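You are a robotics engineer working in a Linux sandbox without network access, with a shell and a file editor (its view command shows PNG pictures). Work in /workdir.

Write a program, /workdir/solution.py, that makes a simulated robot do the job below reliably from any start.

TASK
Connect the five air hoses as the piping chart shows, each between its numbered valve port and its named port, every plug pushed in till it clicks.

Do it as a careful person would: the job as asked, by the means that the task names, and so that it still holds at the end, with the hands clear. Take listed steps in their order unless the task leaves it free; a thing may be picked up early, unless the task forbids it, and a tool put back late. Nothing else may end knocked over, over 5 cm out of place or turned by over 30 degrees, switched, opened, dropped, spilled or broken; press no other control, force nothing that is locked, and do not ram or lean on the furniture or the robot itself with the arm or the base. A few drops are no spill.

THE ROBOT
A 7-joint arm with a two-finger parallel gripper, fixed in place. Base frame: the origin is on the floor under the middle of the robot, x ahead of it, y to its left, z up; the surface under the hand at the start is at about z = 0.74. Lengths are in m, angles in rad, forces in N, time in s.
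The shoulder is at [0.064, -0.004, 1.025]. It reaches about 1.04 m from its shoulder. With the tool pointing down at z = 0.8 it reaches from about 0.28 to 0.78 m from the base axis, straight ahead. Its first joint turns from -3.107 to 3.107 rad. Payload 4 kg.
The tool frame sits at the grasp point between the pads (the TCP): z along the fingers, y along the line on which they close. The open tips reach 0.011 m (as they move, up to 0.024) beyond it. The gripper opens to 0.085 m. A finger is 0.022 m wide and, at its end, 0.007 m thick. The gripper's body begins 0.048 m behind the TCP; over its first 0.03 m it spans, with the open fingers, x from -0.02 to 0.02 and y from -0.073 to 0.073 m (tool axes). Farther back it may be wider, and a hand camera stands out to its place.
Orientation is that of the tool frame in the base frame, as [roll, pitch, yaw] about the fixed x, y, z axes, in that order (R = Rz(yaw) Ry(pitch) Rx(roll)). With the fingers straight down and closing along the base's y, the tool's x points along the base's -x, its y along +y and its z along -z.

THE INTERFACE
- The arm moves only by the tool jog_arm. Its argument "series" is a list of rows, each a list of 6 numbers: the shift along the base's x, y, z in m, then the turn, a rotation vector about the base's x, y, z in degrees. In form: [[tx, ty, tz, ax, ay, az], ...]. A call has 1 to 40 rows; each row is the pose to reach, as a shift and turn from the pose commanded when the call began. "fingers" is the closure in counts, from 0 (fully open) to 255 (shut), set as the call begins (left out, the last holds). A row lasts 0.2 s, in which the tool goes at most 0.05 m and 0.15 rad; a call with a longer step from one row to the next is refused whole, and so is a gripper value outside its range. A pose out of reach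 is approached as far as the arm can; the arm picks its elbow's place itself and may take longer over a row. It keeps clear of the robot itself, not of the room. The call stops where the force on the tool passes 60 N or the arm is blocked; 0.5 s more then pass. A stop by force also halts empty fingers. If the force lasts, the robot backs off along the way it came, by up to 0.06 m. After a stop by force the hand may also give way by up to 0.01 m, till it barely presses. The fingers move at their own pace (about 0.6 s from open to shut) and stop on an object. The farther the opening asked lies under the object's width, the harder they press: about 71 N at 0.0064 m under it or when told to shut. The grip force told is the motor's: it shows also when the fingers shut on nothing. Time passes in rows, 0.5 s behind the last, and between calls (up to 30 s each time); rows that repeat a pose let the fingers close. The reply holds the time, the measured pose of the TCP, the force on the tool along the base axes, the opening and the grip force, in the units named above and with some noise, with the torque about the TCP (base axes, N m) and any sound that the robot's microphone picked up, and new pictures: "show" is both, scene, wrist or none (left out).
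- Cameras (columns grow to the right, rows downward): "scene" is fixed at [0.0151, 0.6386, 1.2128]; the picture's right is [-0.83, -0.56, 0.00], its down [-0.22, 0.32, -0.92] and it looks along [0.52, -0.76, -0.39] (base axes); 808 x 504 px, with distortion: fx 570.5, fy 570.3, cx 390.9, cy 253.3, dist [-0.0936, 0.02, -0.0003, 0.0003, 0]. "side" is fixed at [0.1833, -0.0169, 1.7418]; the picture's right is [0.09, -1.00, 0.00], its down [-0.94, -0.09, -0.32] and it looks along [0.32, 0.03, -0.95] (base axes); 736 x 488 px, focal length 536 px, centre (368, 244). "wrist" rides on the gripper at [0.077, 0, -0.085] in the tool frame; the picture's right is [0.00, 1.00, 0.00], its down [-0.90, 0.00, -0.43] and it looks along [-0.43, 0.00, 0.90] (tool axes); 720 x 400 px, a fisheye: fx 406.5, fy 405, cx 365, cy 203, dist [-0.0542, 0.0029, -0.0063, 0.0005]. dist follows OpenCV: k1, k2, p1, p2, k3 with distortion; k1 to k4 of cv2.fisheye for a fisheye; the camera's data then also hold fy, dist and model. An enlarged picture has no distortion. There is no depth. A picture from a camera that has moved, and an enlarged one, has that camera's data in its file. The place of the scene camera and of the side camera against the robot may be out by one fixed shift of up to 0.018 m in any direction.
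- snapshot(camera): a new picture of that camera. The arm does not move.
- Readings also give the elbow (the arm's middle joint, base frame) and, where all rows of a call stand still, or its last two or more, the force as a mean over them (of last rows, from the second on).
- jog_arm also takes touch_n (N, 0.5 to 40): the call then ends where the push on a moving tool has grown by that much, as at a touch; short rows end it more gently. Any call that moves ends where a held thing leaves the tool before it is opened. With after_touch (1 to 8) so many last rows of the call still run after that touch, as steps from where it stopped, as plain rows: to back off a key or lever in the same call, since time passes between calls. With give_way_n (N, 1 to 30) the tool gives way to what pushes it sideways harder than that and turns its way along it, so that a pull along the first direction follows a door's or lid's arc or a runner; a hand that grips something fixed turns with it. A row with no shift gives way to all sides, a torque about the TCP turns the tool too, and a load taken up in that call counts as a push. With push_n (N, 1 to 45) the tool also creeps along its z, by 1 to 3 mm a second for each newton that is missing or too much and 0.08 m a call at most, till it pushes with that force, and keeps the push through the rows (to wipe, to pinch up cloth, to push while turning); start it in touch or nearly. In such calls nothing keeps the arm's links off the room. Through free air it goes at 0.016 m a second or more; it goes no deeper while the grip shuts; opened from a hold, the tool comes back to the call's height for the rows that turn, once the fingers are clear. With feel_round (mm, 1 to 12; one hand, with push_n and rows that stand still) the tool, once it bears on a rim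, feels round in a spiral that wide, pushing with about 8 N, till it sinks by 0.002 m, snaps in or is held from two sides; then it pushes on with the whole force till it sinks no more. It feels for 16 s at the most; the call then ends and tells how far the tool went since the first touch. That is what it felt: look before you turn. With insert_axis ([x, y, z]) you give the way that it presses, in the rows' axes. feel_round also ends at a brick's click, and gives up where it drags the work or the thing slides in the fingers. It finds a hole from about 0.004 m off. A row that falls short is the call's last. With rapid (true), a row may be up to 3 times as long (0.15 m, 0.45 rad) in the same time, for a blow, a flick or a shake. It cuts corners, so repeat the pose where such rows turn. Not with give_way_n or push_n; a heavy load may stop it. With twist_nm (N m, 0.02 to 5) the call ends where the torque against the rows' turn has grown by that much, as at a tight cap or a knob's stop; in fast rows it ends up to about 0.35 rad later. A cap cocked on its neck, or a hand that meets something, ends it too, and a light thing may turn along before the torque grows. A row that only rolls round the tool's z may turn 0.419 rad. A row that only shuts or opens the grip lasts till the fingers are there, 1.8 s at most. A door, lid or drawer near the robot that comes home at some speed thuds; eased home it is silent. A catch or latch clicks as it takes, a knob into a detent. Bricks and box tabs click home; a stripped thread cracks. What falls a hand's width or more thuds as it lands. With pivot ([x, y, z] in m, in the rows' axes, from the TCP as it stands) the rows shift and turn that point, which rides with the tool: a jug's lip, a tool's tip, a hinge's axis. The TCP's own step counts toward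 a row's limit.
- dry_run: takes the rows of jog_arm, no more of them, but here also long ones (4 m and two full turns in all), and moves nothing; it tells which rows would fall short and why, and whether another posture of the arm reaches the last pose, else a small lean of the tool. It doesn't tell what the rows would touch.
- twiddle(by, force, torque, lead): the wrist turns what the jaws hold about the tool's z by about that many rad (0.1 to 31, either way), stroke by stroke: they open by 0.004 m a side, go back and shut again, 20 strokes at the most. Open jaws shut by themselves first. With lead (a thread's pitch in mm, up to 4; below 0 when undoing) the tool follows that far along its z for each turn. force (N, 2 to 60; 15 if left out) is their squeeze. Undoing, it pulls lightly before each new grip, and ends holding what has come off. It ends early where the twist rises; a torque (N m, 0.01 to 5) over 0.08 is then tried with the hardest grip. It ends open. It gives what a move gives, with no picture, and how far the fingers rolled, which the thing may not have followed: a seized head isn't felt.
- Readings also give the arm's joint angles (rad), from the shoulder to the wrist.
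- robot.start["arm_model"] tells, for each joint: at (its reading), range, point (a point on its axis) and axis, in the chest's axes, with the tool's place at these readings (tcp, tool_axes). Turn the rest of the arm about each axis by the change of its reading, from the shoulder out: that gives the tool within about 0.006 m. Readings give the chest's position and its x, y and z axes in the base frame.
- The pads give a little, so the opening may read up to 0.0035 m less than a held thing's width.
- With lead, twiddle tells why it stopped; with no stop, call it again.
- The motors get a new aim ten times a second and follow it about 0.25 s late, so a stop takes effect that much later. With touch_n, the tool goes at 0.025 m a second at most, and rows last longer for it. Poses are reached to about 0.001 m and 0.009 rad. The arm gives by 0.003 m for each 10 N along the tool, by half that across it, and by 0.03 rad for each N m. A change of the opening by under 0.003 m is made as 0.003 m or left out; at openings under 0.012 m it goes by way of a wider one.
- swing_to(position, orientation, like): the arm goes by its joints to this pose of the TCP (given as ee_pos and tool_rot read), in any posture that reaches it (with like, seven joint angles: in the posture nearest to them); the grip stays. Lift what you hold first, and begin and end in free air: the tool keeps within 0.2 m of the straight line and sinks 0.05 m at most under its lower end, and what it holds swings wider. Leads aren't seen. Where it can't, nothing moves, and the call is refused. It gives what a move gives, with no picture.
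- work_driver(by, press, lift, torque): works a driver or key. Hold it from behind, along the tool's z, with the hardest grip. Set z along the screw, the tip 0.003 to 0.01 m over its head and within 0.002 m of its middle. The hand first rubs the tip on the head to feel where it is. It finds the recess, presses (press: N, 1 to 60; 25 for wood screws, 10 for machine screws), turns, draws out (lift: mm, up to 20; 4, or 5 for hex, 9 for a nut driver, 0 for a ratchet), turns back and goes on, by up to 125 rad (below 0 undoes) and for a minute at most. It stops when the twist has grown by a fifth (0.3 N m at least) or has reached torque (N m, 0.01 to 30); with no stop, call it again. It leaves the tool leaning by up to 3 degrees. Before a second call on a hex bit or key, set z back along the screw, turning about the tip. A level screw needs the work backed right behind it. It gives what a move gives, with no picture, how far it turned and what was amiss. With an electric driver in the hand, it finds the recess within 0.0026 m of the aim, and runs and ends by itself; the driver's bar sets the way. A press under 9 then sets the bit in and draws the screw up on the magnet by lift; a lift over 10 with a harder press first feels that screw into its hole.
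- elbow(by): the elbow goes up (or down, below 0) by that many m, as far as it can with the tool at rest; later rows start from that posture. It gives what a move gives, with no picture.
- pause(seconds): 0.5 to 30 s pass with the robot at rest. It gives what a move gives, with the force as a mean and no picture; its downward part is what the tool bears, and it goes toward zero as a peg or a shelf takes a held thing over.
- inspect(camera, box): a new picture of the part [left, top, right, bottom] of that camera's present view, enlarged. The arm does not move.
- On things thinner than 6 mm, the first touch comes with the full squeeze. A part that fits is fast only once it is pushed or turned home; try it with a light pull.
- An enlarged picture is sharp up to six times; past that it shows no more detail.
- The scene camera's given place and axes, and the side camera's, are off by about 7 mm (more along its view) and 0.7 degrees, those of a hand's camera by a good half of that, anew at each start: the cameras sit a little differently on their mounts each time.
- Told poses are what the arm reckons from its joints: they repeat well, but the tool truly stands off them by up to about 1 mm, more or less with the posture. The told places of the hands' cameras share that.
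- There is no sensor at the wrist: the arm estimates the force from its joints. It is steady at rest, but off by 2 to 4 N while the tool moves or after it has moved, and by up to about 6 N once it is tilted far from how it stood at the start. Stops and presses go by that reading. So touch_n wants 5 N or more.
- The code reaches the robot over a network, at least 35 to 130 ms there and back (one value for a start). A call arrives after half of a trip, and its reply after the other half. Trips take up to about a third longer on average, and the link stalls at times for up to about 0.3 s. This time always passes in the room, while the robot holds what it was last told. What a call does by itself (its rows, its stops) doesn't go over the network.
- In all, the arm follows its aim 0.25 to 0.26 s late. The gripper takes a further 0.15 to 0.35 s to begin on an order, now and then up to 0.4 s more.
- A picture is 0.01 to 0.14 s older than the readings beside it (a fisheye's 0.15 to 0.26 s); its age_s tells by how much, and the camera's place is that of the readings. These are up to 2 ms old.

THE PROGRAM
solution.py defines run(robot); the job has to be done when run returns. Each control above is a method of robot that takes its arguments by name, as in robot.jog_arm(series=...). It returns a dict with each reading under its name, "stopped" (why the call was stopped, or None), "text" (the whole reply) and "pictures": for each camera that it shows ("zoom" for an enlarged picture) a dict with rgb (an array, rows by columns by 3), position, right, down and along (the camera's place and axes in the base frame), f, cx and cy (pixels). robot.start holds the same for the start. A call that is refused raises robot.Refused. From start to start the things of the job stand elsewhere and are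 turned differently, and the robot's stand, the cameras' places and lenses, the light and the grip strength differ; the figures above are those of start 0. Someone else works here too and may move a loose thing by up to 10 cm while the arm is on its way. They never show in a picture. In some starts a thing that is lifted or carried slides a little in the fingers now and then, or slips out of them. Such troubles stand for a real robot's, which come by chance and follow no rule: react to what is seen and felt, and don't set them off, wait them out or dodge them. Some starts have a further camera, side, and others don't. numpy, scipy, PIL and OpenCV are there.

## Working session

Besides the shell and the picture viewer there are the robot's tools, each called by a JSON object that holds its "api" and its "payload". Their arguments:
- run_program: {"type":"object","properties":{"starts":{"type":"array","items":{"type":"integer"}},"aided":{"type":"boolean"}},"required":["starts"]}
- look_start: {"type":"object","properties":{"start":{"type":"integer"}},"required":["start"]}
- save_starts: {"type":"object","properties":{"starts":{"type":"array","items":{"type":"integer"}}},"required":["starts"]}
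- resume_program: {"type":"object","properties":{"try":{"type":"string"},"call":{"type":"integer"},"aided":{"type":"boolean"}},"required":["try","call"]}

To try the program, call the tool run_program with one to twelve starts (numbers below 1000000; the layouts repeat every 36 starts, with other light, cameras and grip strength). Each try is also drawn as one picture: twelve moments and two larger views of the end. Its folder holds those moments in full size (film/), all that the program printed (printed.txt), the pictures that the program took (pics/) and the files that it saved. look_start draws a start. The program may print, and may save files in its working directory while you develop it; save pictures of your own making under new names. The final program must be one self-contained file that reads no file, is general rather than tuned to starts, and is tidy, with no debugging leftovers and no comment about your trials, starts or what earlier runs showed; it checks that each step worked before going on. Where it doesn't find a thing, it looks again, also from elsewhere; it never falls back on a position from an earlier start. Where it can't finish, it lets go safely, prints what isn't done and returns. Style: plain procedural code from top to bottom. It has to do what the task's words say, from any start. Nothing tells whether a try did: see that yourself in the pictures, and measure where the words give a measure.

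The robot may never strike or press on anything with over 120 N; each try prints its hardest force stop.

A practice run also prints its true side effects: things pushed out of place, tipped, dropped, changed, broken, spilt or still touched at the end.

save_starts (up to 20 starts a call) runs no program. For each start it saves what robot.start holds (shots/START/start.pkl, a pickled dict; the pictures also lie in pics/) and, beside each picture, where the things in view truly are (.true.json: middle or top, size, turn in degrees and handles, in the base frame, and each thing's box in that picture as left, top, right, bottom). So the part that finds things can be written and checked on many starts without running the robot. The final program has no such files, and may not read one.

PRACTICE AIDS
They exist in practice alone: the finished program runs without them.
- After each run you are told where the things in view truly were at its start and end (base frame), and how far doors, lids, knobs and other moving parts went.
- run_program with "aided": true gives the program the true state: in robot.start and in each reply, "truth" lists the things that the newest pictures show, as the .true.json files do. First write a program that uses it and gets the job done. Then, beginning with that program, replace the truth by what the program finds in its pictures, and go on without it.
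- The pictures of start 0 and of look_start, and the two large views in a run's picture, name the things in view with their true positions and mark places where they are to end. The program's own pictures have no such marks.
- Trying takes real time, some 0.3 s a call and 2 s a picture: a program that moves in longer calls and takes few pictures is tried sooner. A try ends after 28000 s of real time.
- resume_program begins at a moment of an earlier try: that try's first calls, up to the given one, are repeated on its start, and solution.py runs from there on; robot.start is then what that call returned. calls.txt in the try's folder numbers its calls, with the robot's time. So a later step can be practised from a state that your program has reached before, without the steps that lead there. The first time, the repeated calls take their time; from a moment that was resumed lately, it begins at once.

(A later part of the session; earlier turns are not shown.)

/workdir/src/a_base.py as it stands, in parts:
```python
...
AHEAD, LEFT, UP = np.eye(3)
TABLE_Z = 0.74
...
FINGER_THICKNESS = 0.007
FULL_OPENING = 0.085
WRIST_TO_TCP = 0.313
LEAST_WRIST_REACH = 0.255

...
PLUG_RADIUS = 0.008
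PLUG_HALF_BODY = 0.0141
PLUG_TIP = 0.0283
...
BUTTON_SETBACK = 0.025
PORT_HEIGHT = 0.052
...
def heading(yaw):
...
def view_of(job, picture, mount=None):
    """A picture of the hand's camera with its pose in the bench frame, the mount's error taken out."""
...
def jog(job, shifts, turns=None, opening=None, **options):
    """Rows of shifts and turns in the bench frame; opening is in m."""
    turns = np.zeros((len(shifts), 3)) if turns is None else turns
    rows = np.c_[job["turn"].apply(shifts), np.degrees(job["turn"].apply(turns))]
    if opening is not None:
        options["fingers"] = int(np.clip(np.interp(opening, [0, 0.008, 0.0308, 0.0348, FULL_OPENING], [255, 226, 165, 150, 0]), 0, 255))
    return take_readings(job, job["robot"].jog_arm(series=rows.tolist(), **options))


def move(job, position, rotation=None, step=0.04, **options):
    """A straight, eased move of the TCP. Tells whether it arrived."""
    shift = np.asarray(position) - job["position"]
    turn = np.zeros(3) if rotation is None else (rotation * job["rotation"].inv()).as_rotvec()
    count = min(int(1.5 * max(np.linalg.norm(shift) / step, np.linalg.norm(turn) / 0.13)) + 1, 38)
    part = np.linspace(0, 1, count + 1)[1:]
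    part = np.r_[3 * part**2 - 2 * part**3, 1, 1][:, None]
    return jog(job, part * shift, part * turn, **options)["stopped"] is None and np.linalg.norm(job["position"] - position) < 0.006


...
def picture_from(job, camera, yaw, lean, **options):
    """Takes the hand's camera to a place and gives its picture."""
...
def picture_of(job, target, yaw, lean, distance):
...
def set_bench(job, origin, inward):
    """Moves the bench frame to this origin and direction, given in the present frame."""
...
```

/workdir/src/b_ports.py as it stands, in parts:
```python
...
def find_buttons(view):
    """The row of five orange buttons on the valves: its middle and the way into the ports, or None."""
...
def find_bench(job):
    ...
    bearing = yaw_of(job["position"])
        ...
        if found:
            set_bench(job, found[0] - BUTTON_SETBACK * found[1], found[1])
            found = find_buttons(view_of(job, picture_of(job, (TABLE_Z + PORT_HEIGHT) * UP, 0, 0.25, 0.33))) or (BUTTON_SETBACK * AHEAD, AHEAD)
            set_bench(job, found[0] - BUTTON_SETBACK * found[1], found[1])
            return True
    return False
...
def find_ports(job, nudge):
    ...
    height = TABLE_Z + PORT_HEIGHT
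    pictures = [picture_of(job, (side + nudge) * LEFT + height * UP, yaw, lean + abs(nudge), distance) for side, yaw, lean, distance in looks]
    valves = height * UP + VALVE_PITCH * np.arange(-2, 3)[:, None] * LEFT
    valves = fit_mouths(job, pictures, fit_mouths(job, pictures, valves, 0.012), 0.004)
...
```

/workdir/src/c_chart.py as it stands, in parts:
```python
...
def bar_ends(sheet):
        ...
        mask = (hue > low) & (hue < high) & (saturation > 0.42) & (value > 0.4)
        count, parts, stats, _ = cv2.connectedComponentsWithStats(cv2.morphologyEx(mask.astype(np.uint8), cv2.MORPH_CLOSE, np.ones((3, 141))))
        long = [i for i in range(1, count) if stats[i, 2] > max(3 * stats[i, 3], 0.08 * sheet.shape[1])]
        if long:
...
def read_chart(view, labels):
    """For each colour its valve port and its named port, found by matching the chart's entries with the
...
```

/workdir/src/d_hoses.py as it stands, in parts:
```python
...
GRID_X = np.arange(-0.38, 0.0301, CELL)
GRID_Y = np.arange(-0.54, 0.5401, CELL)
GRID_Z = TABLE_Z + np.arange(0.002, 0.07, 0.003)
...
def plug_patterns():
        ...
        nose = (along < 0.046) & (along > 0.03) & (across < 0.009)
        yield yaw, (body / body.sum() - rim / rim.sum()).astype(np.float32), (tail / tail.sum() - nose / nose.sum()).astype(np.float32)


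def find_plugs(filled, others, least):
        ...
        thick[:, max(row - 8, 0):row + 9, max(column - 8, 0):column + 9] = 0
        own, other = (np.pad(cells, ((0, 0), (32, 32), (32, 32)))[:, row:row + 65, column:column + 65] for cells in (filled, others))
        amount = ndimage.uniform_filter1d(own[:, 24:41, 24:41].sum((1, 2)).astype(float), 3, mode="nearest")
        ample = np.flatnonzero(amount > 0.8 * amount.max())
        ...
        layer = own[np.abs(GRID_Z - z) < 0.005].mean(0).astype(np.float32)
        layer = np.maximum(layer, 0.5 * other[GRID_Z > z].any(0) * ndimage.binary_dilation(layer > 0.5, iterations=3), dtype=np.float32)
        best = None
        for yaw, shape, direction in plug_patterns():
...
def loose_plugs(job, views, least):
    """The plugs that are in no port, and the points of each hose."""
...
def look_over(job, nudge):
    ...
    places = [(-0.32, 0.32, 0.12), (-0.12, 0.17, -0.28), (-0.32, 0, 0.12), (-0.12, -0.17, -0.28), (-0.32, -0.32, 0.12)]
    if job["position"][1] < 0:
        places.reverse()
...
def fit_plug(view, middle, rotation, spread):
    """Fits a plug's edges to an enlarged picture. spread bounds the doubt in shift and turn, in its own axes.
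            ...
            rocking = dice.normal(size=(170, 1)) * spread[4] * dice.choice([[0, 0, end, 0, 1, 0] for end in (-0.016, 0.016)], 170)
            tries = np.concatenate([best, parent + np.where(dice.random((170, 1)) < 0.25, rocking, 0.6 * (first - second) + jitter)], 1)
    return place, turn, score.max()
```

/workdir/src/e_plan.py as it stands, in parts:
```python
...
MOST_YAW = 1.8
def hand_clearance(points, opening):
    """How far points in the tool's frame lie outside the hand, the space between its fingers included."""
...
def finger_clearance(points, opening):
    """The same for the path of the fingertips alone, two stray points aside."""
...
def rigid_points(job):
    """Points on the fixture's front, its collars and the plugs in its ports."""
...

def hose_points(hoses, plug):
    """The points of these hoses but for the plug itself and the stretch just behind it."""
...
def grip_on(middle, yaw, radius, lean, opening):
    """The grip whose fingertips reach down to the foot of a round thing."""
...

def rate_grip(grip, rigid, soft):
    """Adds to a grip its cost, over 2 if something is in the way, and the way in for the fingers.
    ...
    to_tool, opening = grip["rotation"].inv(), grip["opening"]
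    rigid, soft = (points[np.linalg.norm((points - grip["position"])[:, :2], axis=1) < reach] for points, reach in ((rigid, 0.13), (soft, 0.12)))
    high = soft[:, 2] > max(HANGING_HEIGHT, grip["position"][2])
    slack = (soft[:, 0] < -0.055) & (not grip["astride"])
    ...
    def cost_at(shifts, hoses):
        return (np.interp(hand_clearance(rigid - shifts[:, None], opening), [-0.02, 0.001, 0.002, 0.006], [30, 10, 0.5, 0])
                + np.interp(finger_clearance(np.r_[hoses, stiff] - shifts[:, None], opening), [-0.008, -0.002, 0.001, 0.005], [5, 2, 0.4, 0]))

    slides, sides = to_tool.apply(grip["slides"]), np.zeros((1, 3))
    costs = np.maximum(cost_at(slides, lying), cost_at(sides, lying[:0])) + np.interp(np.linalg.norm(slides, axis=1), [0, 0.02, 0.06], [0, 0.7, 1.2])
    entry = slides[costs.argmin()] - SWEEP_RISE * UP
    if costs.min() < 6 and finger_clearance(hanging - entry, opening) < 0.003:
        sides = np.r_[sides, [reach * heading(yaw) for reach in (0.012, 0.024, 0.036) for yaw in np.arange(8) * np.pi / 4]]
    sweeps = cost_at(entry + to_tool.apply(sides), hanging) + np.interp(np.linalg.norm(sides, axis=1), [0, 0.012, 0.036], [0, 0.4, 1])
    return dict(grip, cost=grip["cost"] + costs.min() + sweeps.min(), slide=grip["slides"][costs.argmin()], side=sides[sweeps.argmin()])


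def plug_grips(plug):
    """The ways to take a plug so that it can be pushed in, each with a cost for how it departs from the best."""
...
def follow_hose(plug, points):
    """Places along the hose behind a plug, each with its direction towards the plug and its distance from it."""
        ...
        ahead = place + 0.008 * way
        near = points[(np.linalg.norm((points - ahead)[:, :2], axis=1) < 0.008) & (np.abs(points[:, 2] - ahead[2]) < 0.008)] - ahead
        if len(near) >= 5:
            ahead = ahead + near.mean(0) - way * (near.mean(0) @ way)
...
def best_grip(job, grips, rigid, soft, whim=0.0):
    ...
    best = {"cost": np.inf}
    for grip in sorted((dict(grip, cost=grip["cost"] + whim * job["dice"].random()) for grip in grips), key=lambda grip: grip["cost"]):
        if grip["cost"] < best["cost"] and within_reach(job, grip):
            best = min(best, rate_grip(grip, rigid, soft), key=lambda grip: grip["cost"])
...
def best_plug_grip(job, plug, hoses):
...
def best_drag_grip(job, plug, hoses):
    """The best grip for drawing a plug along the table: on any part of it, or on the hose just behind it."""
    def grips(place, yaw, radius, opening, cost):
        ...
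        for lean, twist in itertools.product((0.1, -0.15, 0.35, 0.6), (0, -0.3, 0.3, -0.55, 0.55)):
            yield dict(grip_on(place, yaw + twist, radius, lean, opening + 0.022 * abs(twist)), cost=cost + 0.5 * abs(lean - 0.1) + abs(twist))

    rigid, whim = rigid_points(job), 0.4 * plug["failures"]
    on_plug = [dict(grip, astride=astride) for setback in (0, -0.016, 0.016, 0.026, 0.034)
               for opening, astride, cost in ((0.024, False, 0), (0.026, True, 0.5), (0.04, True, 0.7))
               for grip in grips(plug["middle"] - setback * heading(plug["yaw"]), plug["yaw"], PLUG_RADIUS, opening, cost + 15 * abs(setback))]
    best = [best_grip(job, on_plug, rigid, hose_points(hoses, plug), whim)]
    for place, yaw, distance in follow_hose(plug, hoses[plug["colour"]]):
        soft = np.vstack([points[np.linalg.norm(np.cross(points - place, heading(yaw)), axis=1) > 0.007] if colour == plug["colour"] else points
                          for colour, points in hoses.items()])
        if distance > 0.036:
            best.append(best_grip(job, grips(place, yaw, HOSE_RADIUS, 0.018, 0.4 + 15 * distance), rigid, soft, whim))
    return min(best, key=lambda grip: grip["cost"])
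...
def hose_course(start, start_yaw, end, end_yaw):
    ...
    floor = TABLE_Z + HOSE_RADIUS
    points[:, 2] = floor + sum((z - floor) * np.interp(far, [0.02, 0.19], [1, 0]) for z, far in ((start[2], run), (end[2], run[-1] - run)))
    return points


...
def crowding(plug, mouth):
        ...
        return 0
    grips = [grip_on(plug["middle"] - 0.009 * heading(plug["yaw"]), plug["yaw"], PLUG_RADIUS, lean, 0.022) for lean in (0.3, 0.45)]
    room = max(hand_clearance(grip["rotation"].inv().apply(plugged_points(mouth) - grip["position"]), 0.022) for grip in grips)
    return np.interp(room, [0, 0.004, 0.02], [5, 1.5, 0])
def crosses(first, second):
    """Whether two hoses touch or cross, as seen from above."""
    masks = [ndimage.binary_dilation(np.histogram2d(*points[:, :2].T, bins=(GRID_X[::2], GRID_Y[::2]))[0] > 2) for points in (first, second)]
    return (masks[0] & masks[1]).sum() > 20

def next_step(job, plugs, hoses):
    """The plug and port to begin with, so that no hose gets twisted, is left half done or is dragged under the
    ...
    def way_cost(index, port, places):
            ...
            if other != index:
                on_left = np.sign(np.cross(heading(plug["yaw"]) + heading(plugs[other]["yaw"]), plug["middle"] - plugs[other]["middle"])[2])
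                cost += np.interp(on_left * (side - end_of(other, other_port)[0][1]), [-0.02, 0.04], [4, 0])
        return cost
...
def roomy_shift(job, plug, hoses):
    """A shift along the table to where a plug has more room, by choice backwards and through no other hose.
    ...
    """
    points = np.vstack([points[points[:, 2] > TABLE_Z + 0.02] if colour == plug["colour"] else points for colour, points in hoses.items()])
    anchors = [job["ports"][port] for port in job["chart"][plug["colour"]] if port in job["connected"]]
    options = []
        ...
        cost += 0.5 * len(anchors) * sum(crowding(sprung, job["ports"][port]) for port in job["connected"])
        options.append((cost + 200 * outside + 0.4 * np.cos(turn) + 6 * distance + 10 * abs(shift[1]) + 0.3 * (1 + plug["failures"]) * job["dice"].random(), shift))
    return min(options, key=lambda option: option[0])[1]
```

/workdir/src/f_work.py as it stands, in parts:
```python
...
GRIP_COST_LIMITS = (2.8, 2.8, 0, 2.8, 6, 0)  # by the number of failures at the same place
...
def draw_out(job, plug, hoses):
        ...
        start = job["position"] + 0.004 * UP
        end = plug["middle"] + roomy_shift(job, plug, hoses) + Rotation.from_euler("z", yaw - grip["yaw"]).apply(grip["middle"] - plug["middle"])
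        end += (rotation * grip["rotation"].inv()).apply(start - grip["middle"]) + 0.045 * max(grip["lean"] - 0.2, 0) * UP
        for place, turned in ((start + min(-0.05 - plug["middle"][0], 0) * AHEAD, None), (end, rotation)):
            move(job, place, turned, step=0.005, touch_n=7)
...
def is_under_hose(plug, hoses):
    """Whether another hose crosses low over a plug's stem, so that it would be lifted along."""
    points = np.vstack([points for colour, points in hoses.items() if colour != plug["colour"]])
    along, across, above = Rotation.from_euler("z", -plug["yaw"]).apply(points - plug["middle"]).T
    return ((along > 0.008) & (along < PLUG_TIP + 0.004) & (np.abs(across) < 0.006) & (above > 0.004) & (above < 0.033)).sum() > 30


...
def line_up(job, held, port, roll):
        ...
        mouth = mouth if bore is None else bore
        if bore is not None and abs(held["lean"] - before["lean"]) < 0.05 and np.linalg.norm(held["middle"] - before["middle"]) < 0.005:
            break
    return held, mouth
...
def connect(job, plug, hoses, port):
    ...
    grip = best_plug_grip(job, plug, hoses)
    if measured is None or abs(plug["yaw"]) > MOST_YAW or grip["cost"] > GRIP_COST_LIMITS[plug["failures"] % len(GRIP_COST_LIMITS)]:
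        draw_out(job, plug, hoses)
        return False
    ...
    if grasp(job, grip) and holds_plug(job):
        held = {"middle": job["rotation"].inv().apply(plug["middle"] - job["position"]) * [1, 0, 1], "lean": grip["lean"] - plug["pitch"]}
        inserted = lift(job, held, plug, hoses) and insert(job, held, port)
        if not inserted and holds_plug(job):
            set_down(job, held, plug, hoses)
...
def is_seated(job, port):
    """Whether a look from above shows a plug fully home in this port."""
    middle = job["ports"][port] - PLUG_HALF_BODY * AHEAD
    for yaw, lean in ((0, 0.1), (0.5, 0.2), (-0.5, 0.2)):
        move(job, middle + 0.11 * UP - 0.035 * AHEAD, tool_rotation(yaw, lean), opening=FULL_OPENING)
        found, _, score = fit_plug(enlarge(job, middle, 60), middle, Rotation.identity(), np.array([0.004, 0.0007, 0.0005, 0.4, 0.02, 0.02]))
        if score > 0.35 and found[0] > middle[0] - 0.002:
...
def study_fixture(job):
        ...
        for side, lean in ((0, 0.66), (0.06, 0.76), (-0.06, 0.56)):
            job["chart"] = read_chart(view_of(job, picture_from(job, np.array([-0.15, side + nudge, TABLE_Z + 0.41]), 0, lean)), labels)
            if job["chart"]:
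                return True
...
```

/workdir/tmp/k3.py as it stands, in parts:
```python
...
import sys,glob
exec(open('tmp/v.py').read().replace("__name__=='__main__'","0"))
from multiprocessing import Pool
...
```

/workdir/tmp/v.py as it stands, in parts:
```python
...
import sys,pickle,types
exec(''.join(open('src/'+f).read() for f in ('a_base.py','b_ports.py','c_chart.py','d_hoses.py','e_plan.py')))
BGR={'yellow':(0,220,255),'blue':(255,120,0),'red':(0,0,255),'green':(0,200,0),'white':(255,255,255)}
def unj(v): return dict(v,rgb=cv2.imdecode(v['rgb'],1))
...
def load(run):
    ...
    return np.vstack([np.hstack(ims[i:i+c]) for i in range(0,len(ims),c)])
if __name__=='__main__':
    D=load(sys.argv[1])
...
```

```bash
cd /workdir && cp -r src src_old017 && python - <<'EOF'
def sub(f,a,b):
    f='src/'+f
    s=open(f).read(); assert s.count(a)==1,(f,a,s.count(a)); open(f,'w').write(s.replace(a,b))
f='a_base.py'
sub(f,'''FULL_OPENING = 0.085
''','''FULL_OPENING = 0.085
COUNTS_BY_OPENING = ([0, 0.008, 0.0308, 0.0348, FULL_OPENING], [255, 226, 165, 150, 0])
''')
sub(f,'''int(np.clip(np.interp(opening, [0, 0.008, 0.0308, 0.0348, FULL_OPENING], [255, 226, 165, 150, 0]), 0, 255))''','''int(np.interp(opening, *COUNTS_BY_OPENING))''')
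sub(f,'''    return jog(job, part * shift, part * turn, **options)["stopped"] is None and np.linalg.norm(job["position"] - position) < 0.006''',
'''    reply = jog(job, part * shift, part * turn, **options)
    return reply["stopped"] is None and np.linalg.norm(job["position"] - position) < 0.006''')
f='b_ports.py'
sub(f,'''            found = find_buttons(view_of(job, picture_of(job, (TABLE_Z + PORT_HEIGHT) * UP, 0, 0.25, 0.33))) or (BUTTON_SETBACK * AHEAD, AHEAD)
            set_bench(job, found[0] - BUTTON_SETBACK * found[1], found[1])
''','''            closer = find_buttons(view_of(job, picture_of(job, (TABLE_Z + PORT_HEIGHT) * UP, 0, 0.25, 0.33)))
            if closer:
                set_bench(job, closer[0] - BUTTON_SETBACK * closer[1], closer[1])
''')
sub(f,'''lean + abs(nudge), distance) for side, yaw, lean, distance in looks]''','''lean + abs(nudge), distance)
                for side, yaw, lean, distance in looks]''')
f='c_chart.py'
sub(f,'''        count, parts, stats, _ = cv2.connectedComponentsWithStats(cv2.morphologyEx(mask.astype(np.uint8), cv2.MORPH_CLOSE, np.ones((3, 141))))
''','''        mask = cv2.morphologyEx(mask.astype(np.uint8), cv2.MORPH_CLOSE, np.ones((3, 141)))
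        count, parts, stats, _ = cv2.connectedComponentsWithStats(mask)
''')
f='d_hoses.py'
sub(f,'''        yield yaw, (body / body.sum() - rim / rim.sum()).astype(np.float32), (tail / tail.sum() - nose / nose.sum()).astype(np.float32)
''','''        shape, direction = body / body.sum() - rim / rim.sum(), tail / tail.sum() - nose / nose.sum()
        yield yaw, shape.astype(np.float32), direction.astype(np.float32)
''')
sub(f,'''[:, row:row + 65, column:column + 65] for cells in (filled, others))''','''[:, row:row + 65, column:column + 65]
                      for cells in (filled, others))''')
sub(f,'''        layer = np.maximum(layer, 0.5 * other[GRID_Z > z].any(0) * ndimage.binary_dilation(layer > 0.5, iterations=3), dtype=np.float32)
''','''        covered = other[GRID_Z > z].any(0) & ndimage.binary_dilation(layer > 0.5, iterations=3)
        layer = np.maximum(layer, 0.5 * covered, dtype=np.float32)
''')
sub(f,'''            tries = np.concatenate([best, parent + np.where(dice.random((170, 1)) < 0.25, rocking, 0.6 * (first - second) + jitter)], 1)
''','''            steps = np.where(dice.random((170, 1)) < 0.25, rocking, 0.6 * (first - second) + jitter)
            tries = np.concatenate([best, parent + steps], 1)
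''')
f='e_plan.py'
sub(f,'''def rate_grip(grip, rigid, soft):''','''def near_on_table(points, place, reach):
    return points[np.linalg.norm((points - place)[:, :2], axis=1) < reach]


def rate_grip(grip, rigid, soft):''')
sub(f,'''    rigid, soft = (points[np.linalg.norm((points - grip["position"])[:, :2], axis=1) < reach] for points, reach in ((rigid, 0.13), (soft, 0.12)))
''','''    rigid, soft = near_on_table(rigid, grip["position"], 0.13), near_on_table(soft, grip["position"], 0.12)
''')
sub(f,'''        return (np.interp(hand_clearance(rigid - shifts[:, None], opening), [-0.02, 0.001, 0.002, 0.006], [30, 10, 0.5, 0])
                + np.interp(finger_clearance(np.r_[hoses, stiff] - shifts[:, None], opening), [-0.008, -0.002, 0.001, 0.005], [5, 2, 0.4, 0]))
''','''        hand = hand_clearance(rigid - shifts[:, None], opening)
        fingers = finger_clearance(np.r_[hoses, stiff] - shifts[:, None], opening)
        return (np.interp(hand, [-0.02, 0.001, 0.002, 0.006], [30, 10, 0.5, 0])
                + np.interp(fingers, [-0.008, -0.002, 0.001, 0.005], [5, 2, 0.4, 0]))
''')
sub(f,'''    costs = np.maximum(cost_at(slides, lying), cost_at(sides, lying[:0])) + np.interp(np.linalg.norm(slides, axis=1), [0, 0.02, 0.06], [0, 0.7, 1.2])
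''','''    costs = np.maximum(cost_at(slides, lying), cost_at(sides, lying[:0]))
    costs += np.interp(np.linalg.norm(slides, axis=1), [0, 0.02, 0.06], [0, 0.7, 1.2])
''')
sub(f,'''    sweeps = cost_at(entry + to_tool.apply(sides), hanging) + np.interp(np.linalg.norm(sides, axis=1), [0, 0.012, 0.036], [0, 0.4, 1])
    return dict(grip, cost=grip["cost"] + costs.min() + sweeps.min(), slide=grip["slides"][costs.argmin()], side=sides[sweeps.argmin()])
''','''    sweeps = cost_at(entry + to_tool.apply(sides), hanging)
    sweeps += np.interp(np.linalg.norm(sides, axis=1), [0, 0.012, 0.036], [0, 0.4, 1])
    return dict(grip, cost=grip["cost"] + costs.min() + sweeps.min(),
                slide=grip["slides"][costs.argmin()], side=sides[sweeps.argmin()])
''')
sub(f,'''        near = points[(np.linalg.norm((points - ahead)[:, :2], axis=1) < 0.008) & (np.abs(points[:, 2] - ahead[2]) < 0.008)] - ahead
''','''        near = near_on_table(points[np.abs(points[:, 2] - ahead[2]) < 0.008], ahead, 0.008) - ahead
''')
sub(f,'''    for grip in sorted((dict(grip, cost=grip["cost"] + whim * job["dice"].random()) for grip in grips), key=lambda grip: grip["cost"]):
''','''    grips = [dict(grip, cost=grip["cost"] + whim * job["dice"].random()) for grip in grips]
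    for grip in sorted(grips, key=lambda grip: grip["cost"]):
''')
sub(f,'''            yield dict(grip_on(place, yaw + twist, radius, lean, opening + 0.022 * abs(twist)), cost=cost + 0.5 * abs(lean - 0.1) + abs(twist))
''','''            grip = grip_on(place, yaw + twist, radius, lean, opening + 0.022 * abs(twist))
            yield dict(grip, cost=cost + 0.5 * abs(lean - 0.1) + abs(twist))
''')
sub(f,'''    rigid, whim = rigid_points(job), 0.4 * plug["failures"]
''','''    rigid, whim, axis = rigid_points(job), 0.4 * plug["failures"], heading(plug["yaw"])
''')
sub(f,'''grips(plug["middle"] - setback * heading(plug["yaw"]), plug["yaw"], PLUG_RADIUS, opening, cost + 15''','''grips(plug["middle"] - setback * axis, plug["yaw"], PLUG_RADIUS, opening, cost + 15''')
sub(f,'''    for place, yaw, distance in follow_hose(plug, hoses[plug["colour"]]):
        soft = np.vstack([points[np.linalg.norm(np.cross(points - place, heading(yaw)), axis=1) > 0.007] if colour == plug["colour"] else points
                          for colour, points in hoses.items()])
        if distance > 0.036:
''','''    own = hoses[plug["colour"]]
    for place, yaw, distance in follow_hose(plug, own):
        if distance > 0.036:
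            soft = np.r_[other_hoses(hoses, plug), own[np.linalg.norm(np.cross(own - place, heading(yaw)), axis=1) > 0.007]]
''')
sub(f,'''def hose_points(hoses, plug):''','''def other_hoses(hoses, plug):
    return np.vstack([points for colour, points in hoses.items() if colour != plug["colour"]])


def hose_points(hoses, plug):''')
sub(f,'''    points[:, 2] = floor + sum((z - floor) * np.interp(far, [0.02, 0.19], [1, 0]) for z, far in ((start[2], run), (end[2], run[-1] - run)))
''','''    points[:, 2] = floor + sum((z - floor) * np.interp(far, [0.02, 0.19], [1, 0])
                               for z, far in ((start[2], run), (end[2], run[-1] - run)))
''')
sub(f,'''    grips = [grip_on(plug["middle"] - 0.009 * heading(plug["yaw"]), plug["yaw"], PLUG_RADIUS, lean, 0.022) for lean in (0.3, 0.45)]
''','''    place = plug["middle"] - 0.009 * heading(plug["yaw"])
    grips = [grip_on(place, plug["yaw"], PLUG_RADIUS, lean, 0.022) for lean in (0.3, 0.45)]
''')
sub(f,'''bins=(GRID_X[::2], GRID_Y[::2]))[0] > 2) for points in (first, second)]''','''bins=(GRID_X[::2], GRID_Y[::2]))[0] > 2)
             for points in (first, second)]''')
sub(f,'''                on_left = np.sign(np.cross(heading(plug["yaw"]) + heading(plugs[other]["yaw"]), plug["middle"] - plugs[other]["middle"])[2])
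''','''                forward = heading(plug["yaw"]) + heading(plugs[other]["yaw"])
                on_left = np.sign(np.cross(forward, plug["middle"] - plugs[other]["middle"])[2])
''')
sub(f,'''    points = np.vstack([points[points[:, 2] > TABLE_Z + 0.02] if colour == plug["colour"] else points for colour, points in hoses.items()])
''','''    own = hoses[plug["colour"]]
    points = np.r_[other_hoses(hoses, plug), own[own[:, 2] > TABLE_Z + 0.02]]
''')
sub(f,'''        options.append((cost + 200 * outside + 0.4 * np.cos(turn) + 6 * distance + 10 * abs(shift[1]) + 0.3 * (1 + plug["failures"]) * job["dice"].random(), shift))
''','''        cost += 200 * outside + 0.4 * np.cos(turn) + 6 * distance + 10 * abs(shift[1])
        options.append((cost + 0.3 * (1 + plug["failures"]) * job["dice"].random(), shift))
''')
f='f_work.py'
sub(f,'''        end = plug["middle"] + roomy_shift(job, plug, hoses) + Rotation.from_euler("z", yaw - grip["yaw"]).apply(grip["middle"] - plug["middle"])
''','''        end = plug["middle"] + roomy_shift(job, plug, hoses)
        end += Rotation.from_euler("z", yaw - grip["yaw"]).apply(grip["middle"] - plug["middle"])
''')
sub(f,'''    points = np.vstack([points for colour, points in hoses.items() if colour != plug["colour"]])
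    along, across, above = Rotation.from_euler("z", -plug["yaw"]).apply(points - plug["middle"]).T
    return ((along > 0.008) & (along < PLUG_TIP + 0.004) & (np.abs(across) < 0.006) & (above > 0.004) & (above < 0.033)).sum() > 30
''','''    along, across, above = Rotation.from_euler("z", -plug["yaw"]).apply(other_hoses(hoses, plug) - plug["middle"]).T
    over_stem = (along > 0.008) & (along < PLUG_TIP + 0.004) & (np.abs(across) < 0.006)
    return (over_stem & (above > 0.004) & (above < 0.033)).sum() > 30
''')
sub(f,'''        if bore is not None and abs(held["lean"] - before["lean"]) < 0.05 and np.linalg.norm(held["middle"] - before["middle"]) < 0.005:
''','''        steady = abs(held["lean"] - before["lean"]) < 0.05 and np.linalg.norm(held["middle"] - before["middle"]) < 0.005
        if steady and bore is not None:
''')
sub(f,'''    if measured is None or abs(plug["yaw"]) > MOST_YAW or grip["cost"] > GRIP_COST_LIMITS[plug["failures"] % len(GRIP_COST_LIMITS)]:
''','''    limit = GRIP_COST_LIMITS[plug["failures"] % len(GRIP_COST_LIMITS)]
    if measured is None or abs(plug["yaw"]) > MOST_YAW or grip["cost"] > limit:
''')
sub(f,'''        held = {"middle": job["rotation"].inv().apply(plug["middle"] - job["position"]) * [1, 0, 1], "lean": grip["lean"] - plug["pitch"]}
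''','''        held = {"middle": job["rotation"].inv().apply(plug["middle"] - job["position"]) * [1, 0, 1],
                "lean": grip["lean"] - plug["pitch"]}
''')
sub(f,'''    middle = job["ports"][port] - PLUG_HALF_BODY * AHEAD
    for yaw, lean in''','''    middle = job["ports"][port] - PLUG_HALF_BODY * AHEAD
    spread = np.array([0.004, 0.0007, 0.0005, 0.4, 0.02, 0.02])
    for yaw, lean in''')
sub(f,'''Rotation.identity(), np.array([0.004, 0.0007, 0.0005, 0.4, 0.02, 0.02]))''','''Rotation.identity(), spread)''')
sub(f,'''            job["chart"] = read_chart(view_of(job, picture_from(job, np.array([-0.15, side + nudge, TABLE_Z + 0.41]), 0, lean)), labels)
''','''            picture = picture_from(job, np.array([-0.15, side + nudge, TABLE_Z + 0.41]), 0, lean)
            job["chart"] = read_chart(view_of(job, picture), labels)
''')
EOF
./build.sh final; awk 'length>130{print FILENAME": "FNR": "length}' solution.py
cat > tmp/k4.py <<'EOF'
# the tidied source must give the same plans as the one before
import sys,types
def mod(d):
    g={}
    exec(''.join(open(f'{d}/'+f).read() for f in ('a_base.py','b_ports.py','c_chart.py','d_hoses.py','e_plan.py','f_work.py')),g);return types.SimpleNamespace(**g)
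exec(open('tmp/v.py').read().replace("__name__=='__main__'","0"))
A,B=mod('src_old017'),mod('src')
for run,steps in (('runs/017_start56',(0,5,6,12)),('runs/015_start28',(9,12,16)),('runs/014_start22',(9,))):
    D=load(run)
    for i in steps:
        S=D['steps'][i];res=[]
        for M in (A,B):
            job=dict(S['job'],dice=np.random.default_rng(0))
            plugs,hoses=M.loose_plugs(job,[unj(v) for v in S['views']],0.44)
            for p in plugs:p['failures']=1
            plug,port=M.next_step(job,plugs,hoses);g=M.best_plug_grip(job,plug,hoses);d=M.best_drag_grip(job,plug,hoses)
            f=[x for x in D['fits'] if x[0]==i][0]
            res.append(np.r_[len(plugs),plug['middle'],port,g['cost'],d['cost'],d['position'],M.roomy_shift(job,plug,hoses),M.is_under_hose(plug,hoses),M.fit_plug(unj(f[1]),f[2],f[3],np.array([0.003, 0.003, 0.002, 0.15, 0.07, 0.08]))[0]])
        print(run,i,np.abs(res[0]-res[1]).max(),res[1][13])
EOF
python tmp/k4.py
```

```text
runs/017_start56 0 0.0 0.0
runs/017_start56 5 0.0 0.0
runs/017_start56 6 0.0 0.0
runs/017_start56 12 0.0 0.0
runs/015_start28 9 0.0 0.0
runs/015_start28 12 0.0 0.0
runs/015_start28 16 0.0 0.0
runs/014_start22 9 0.0 1.0
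```

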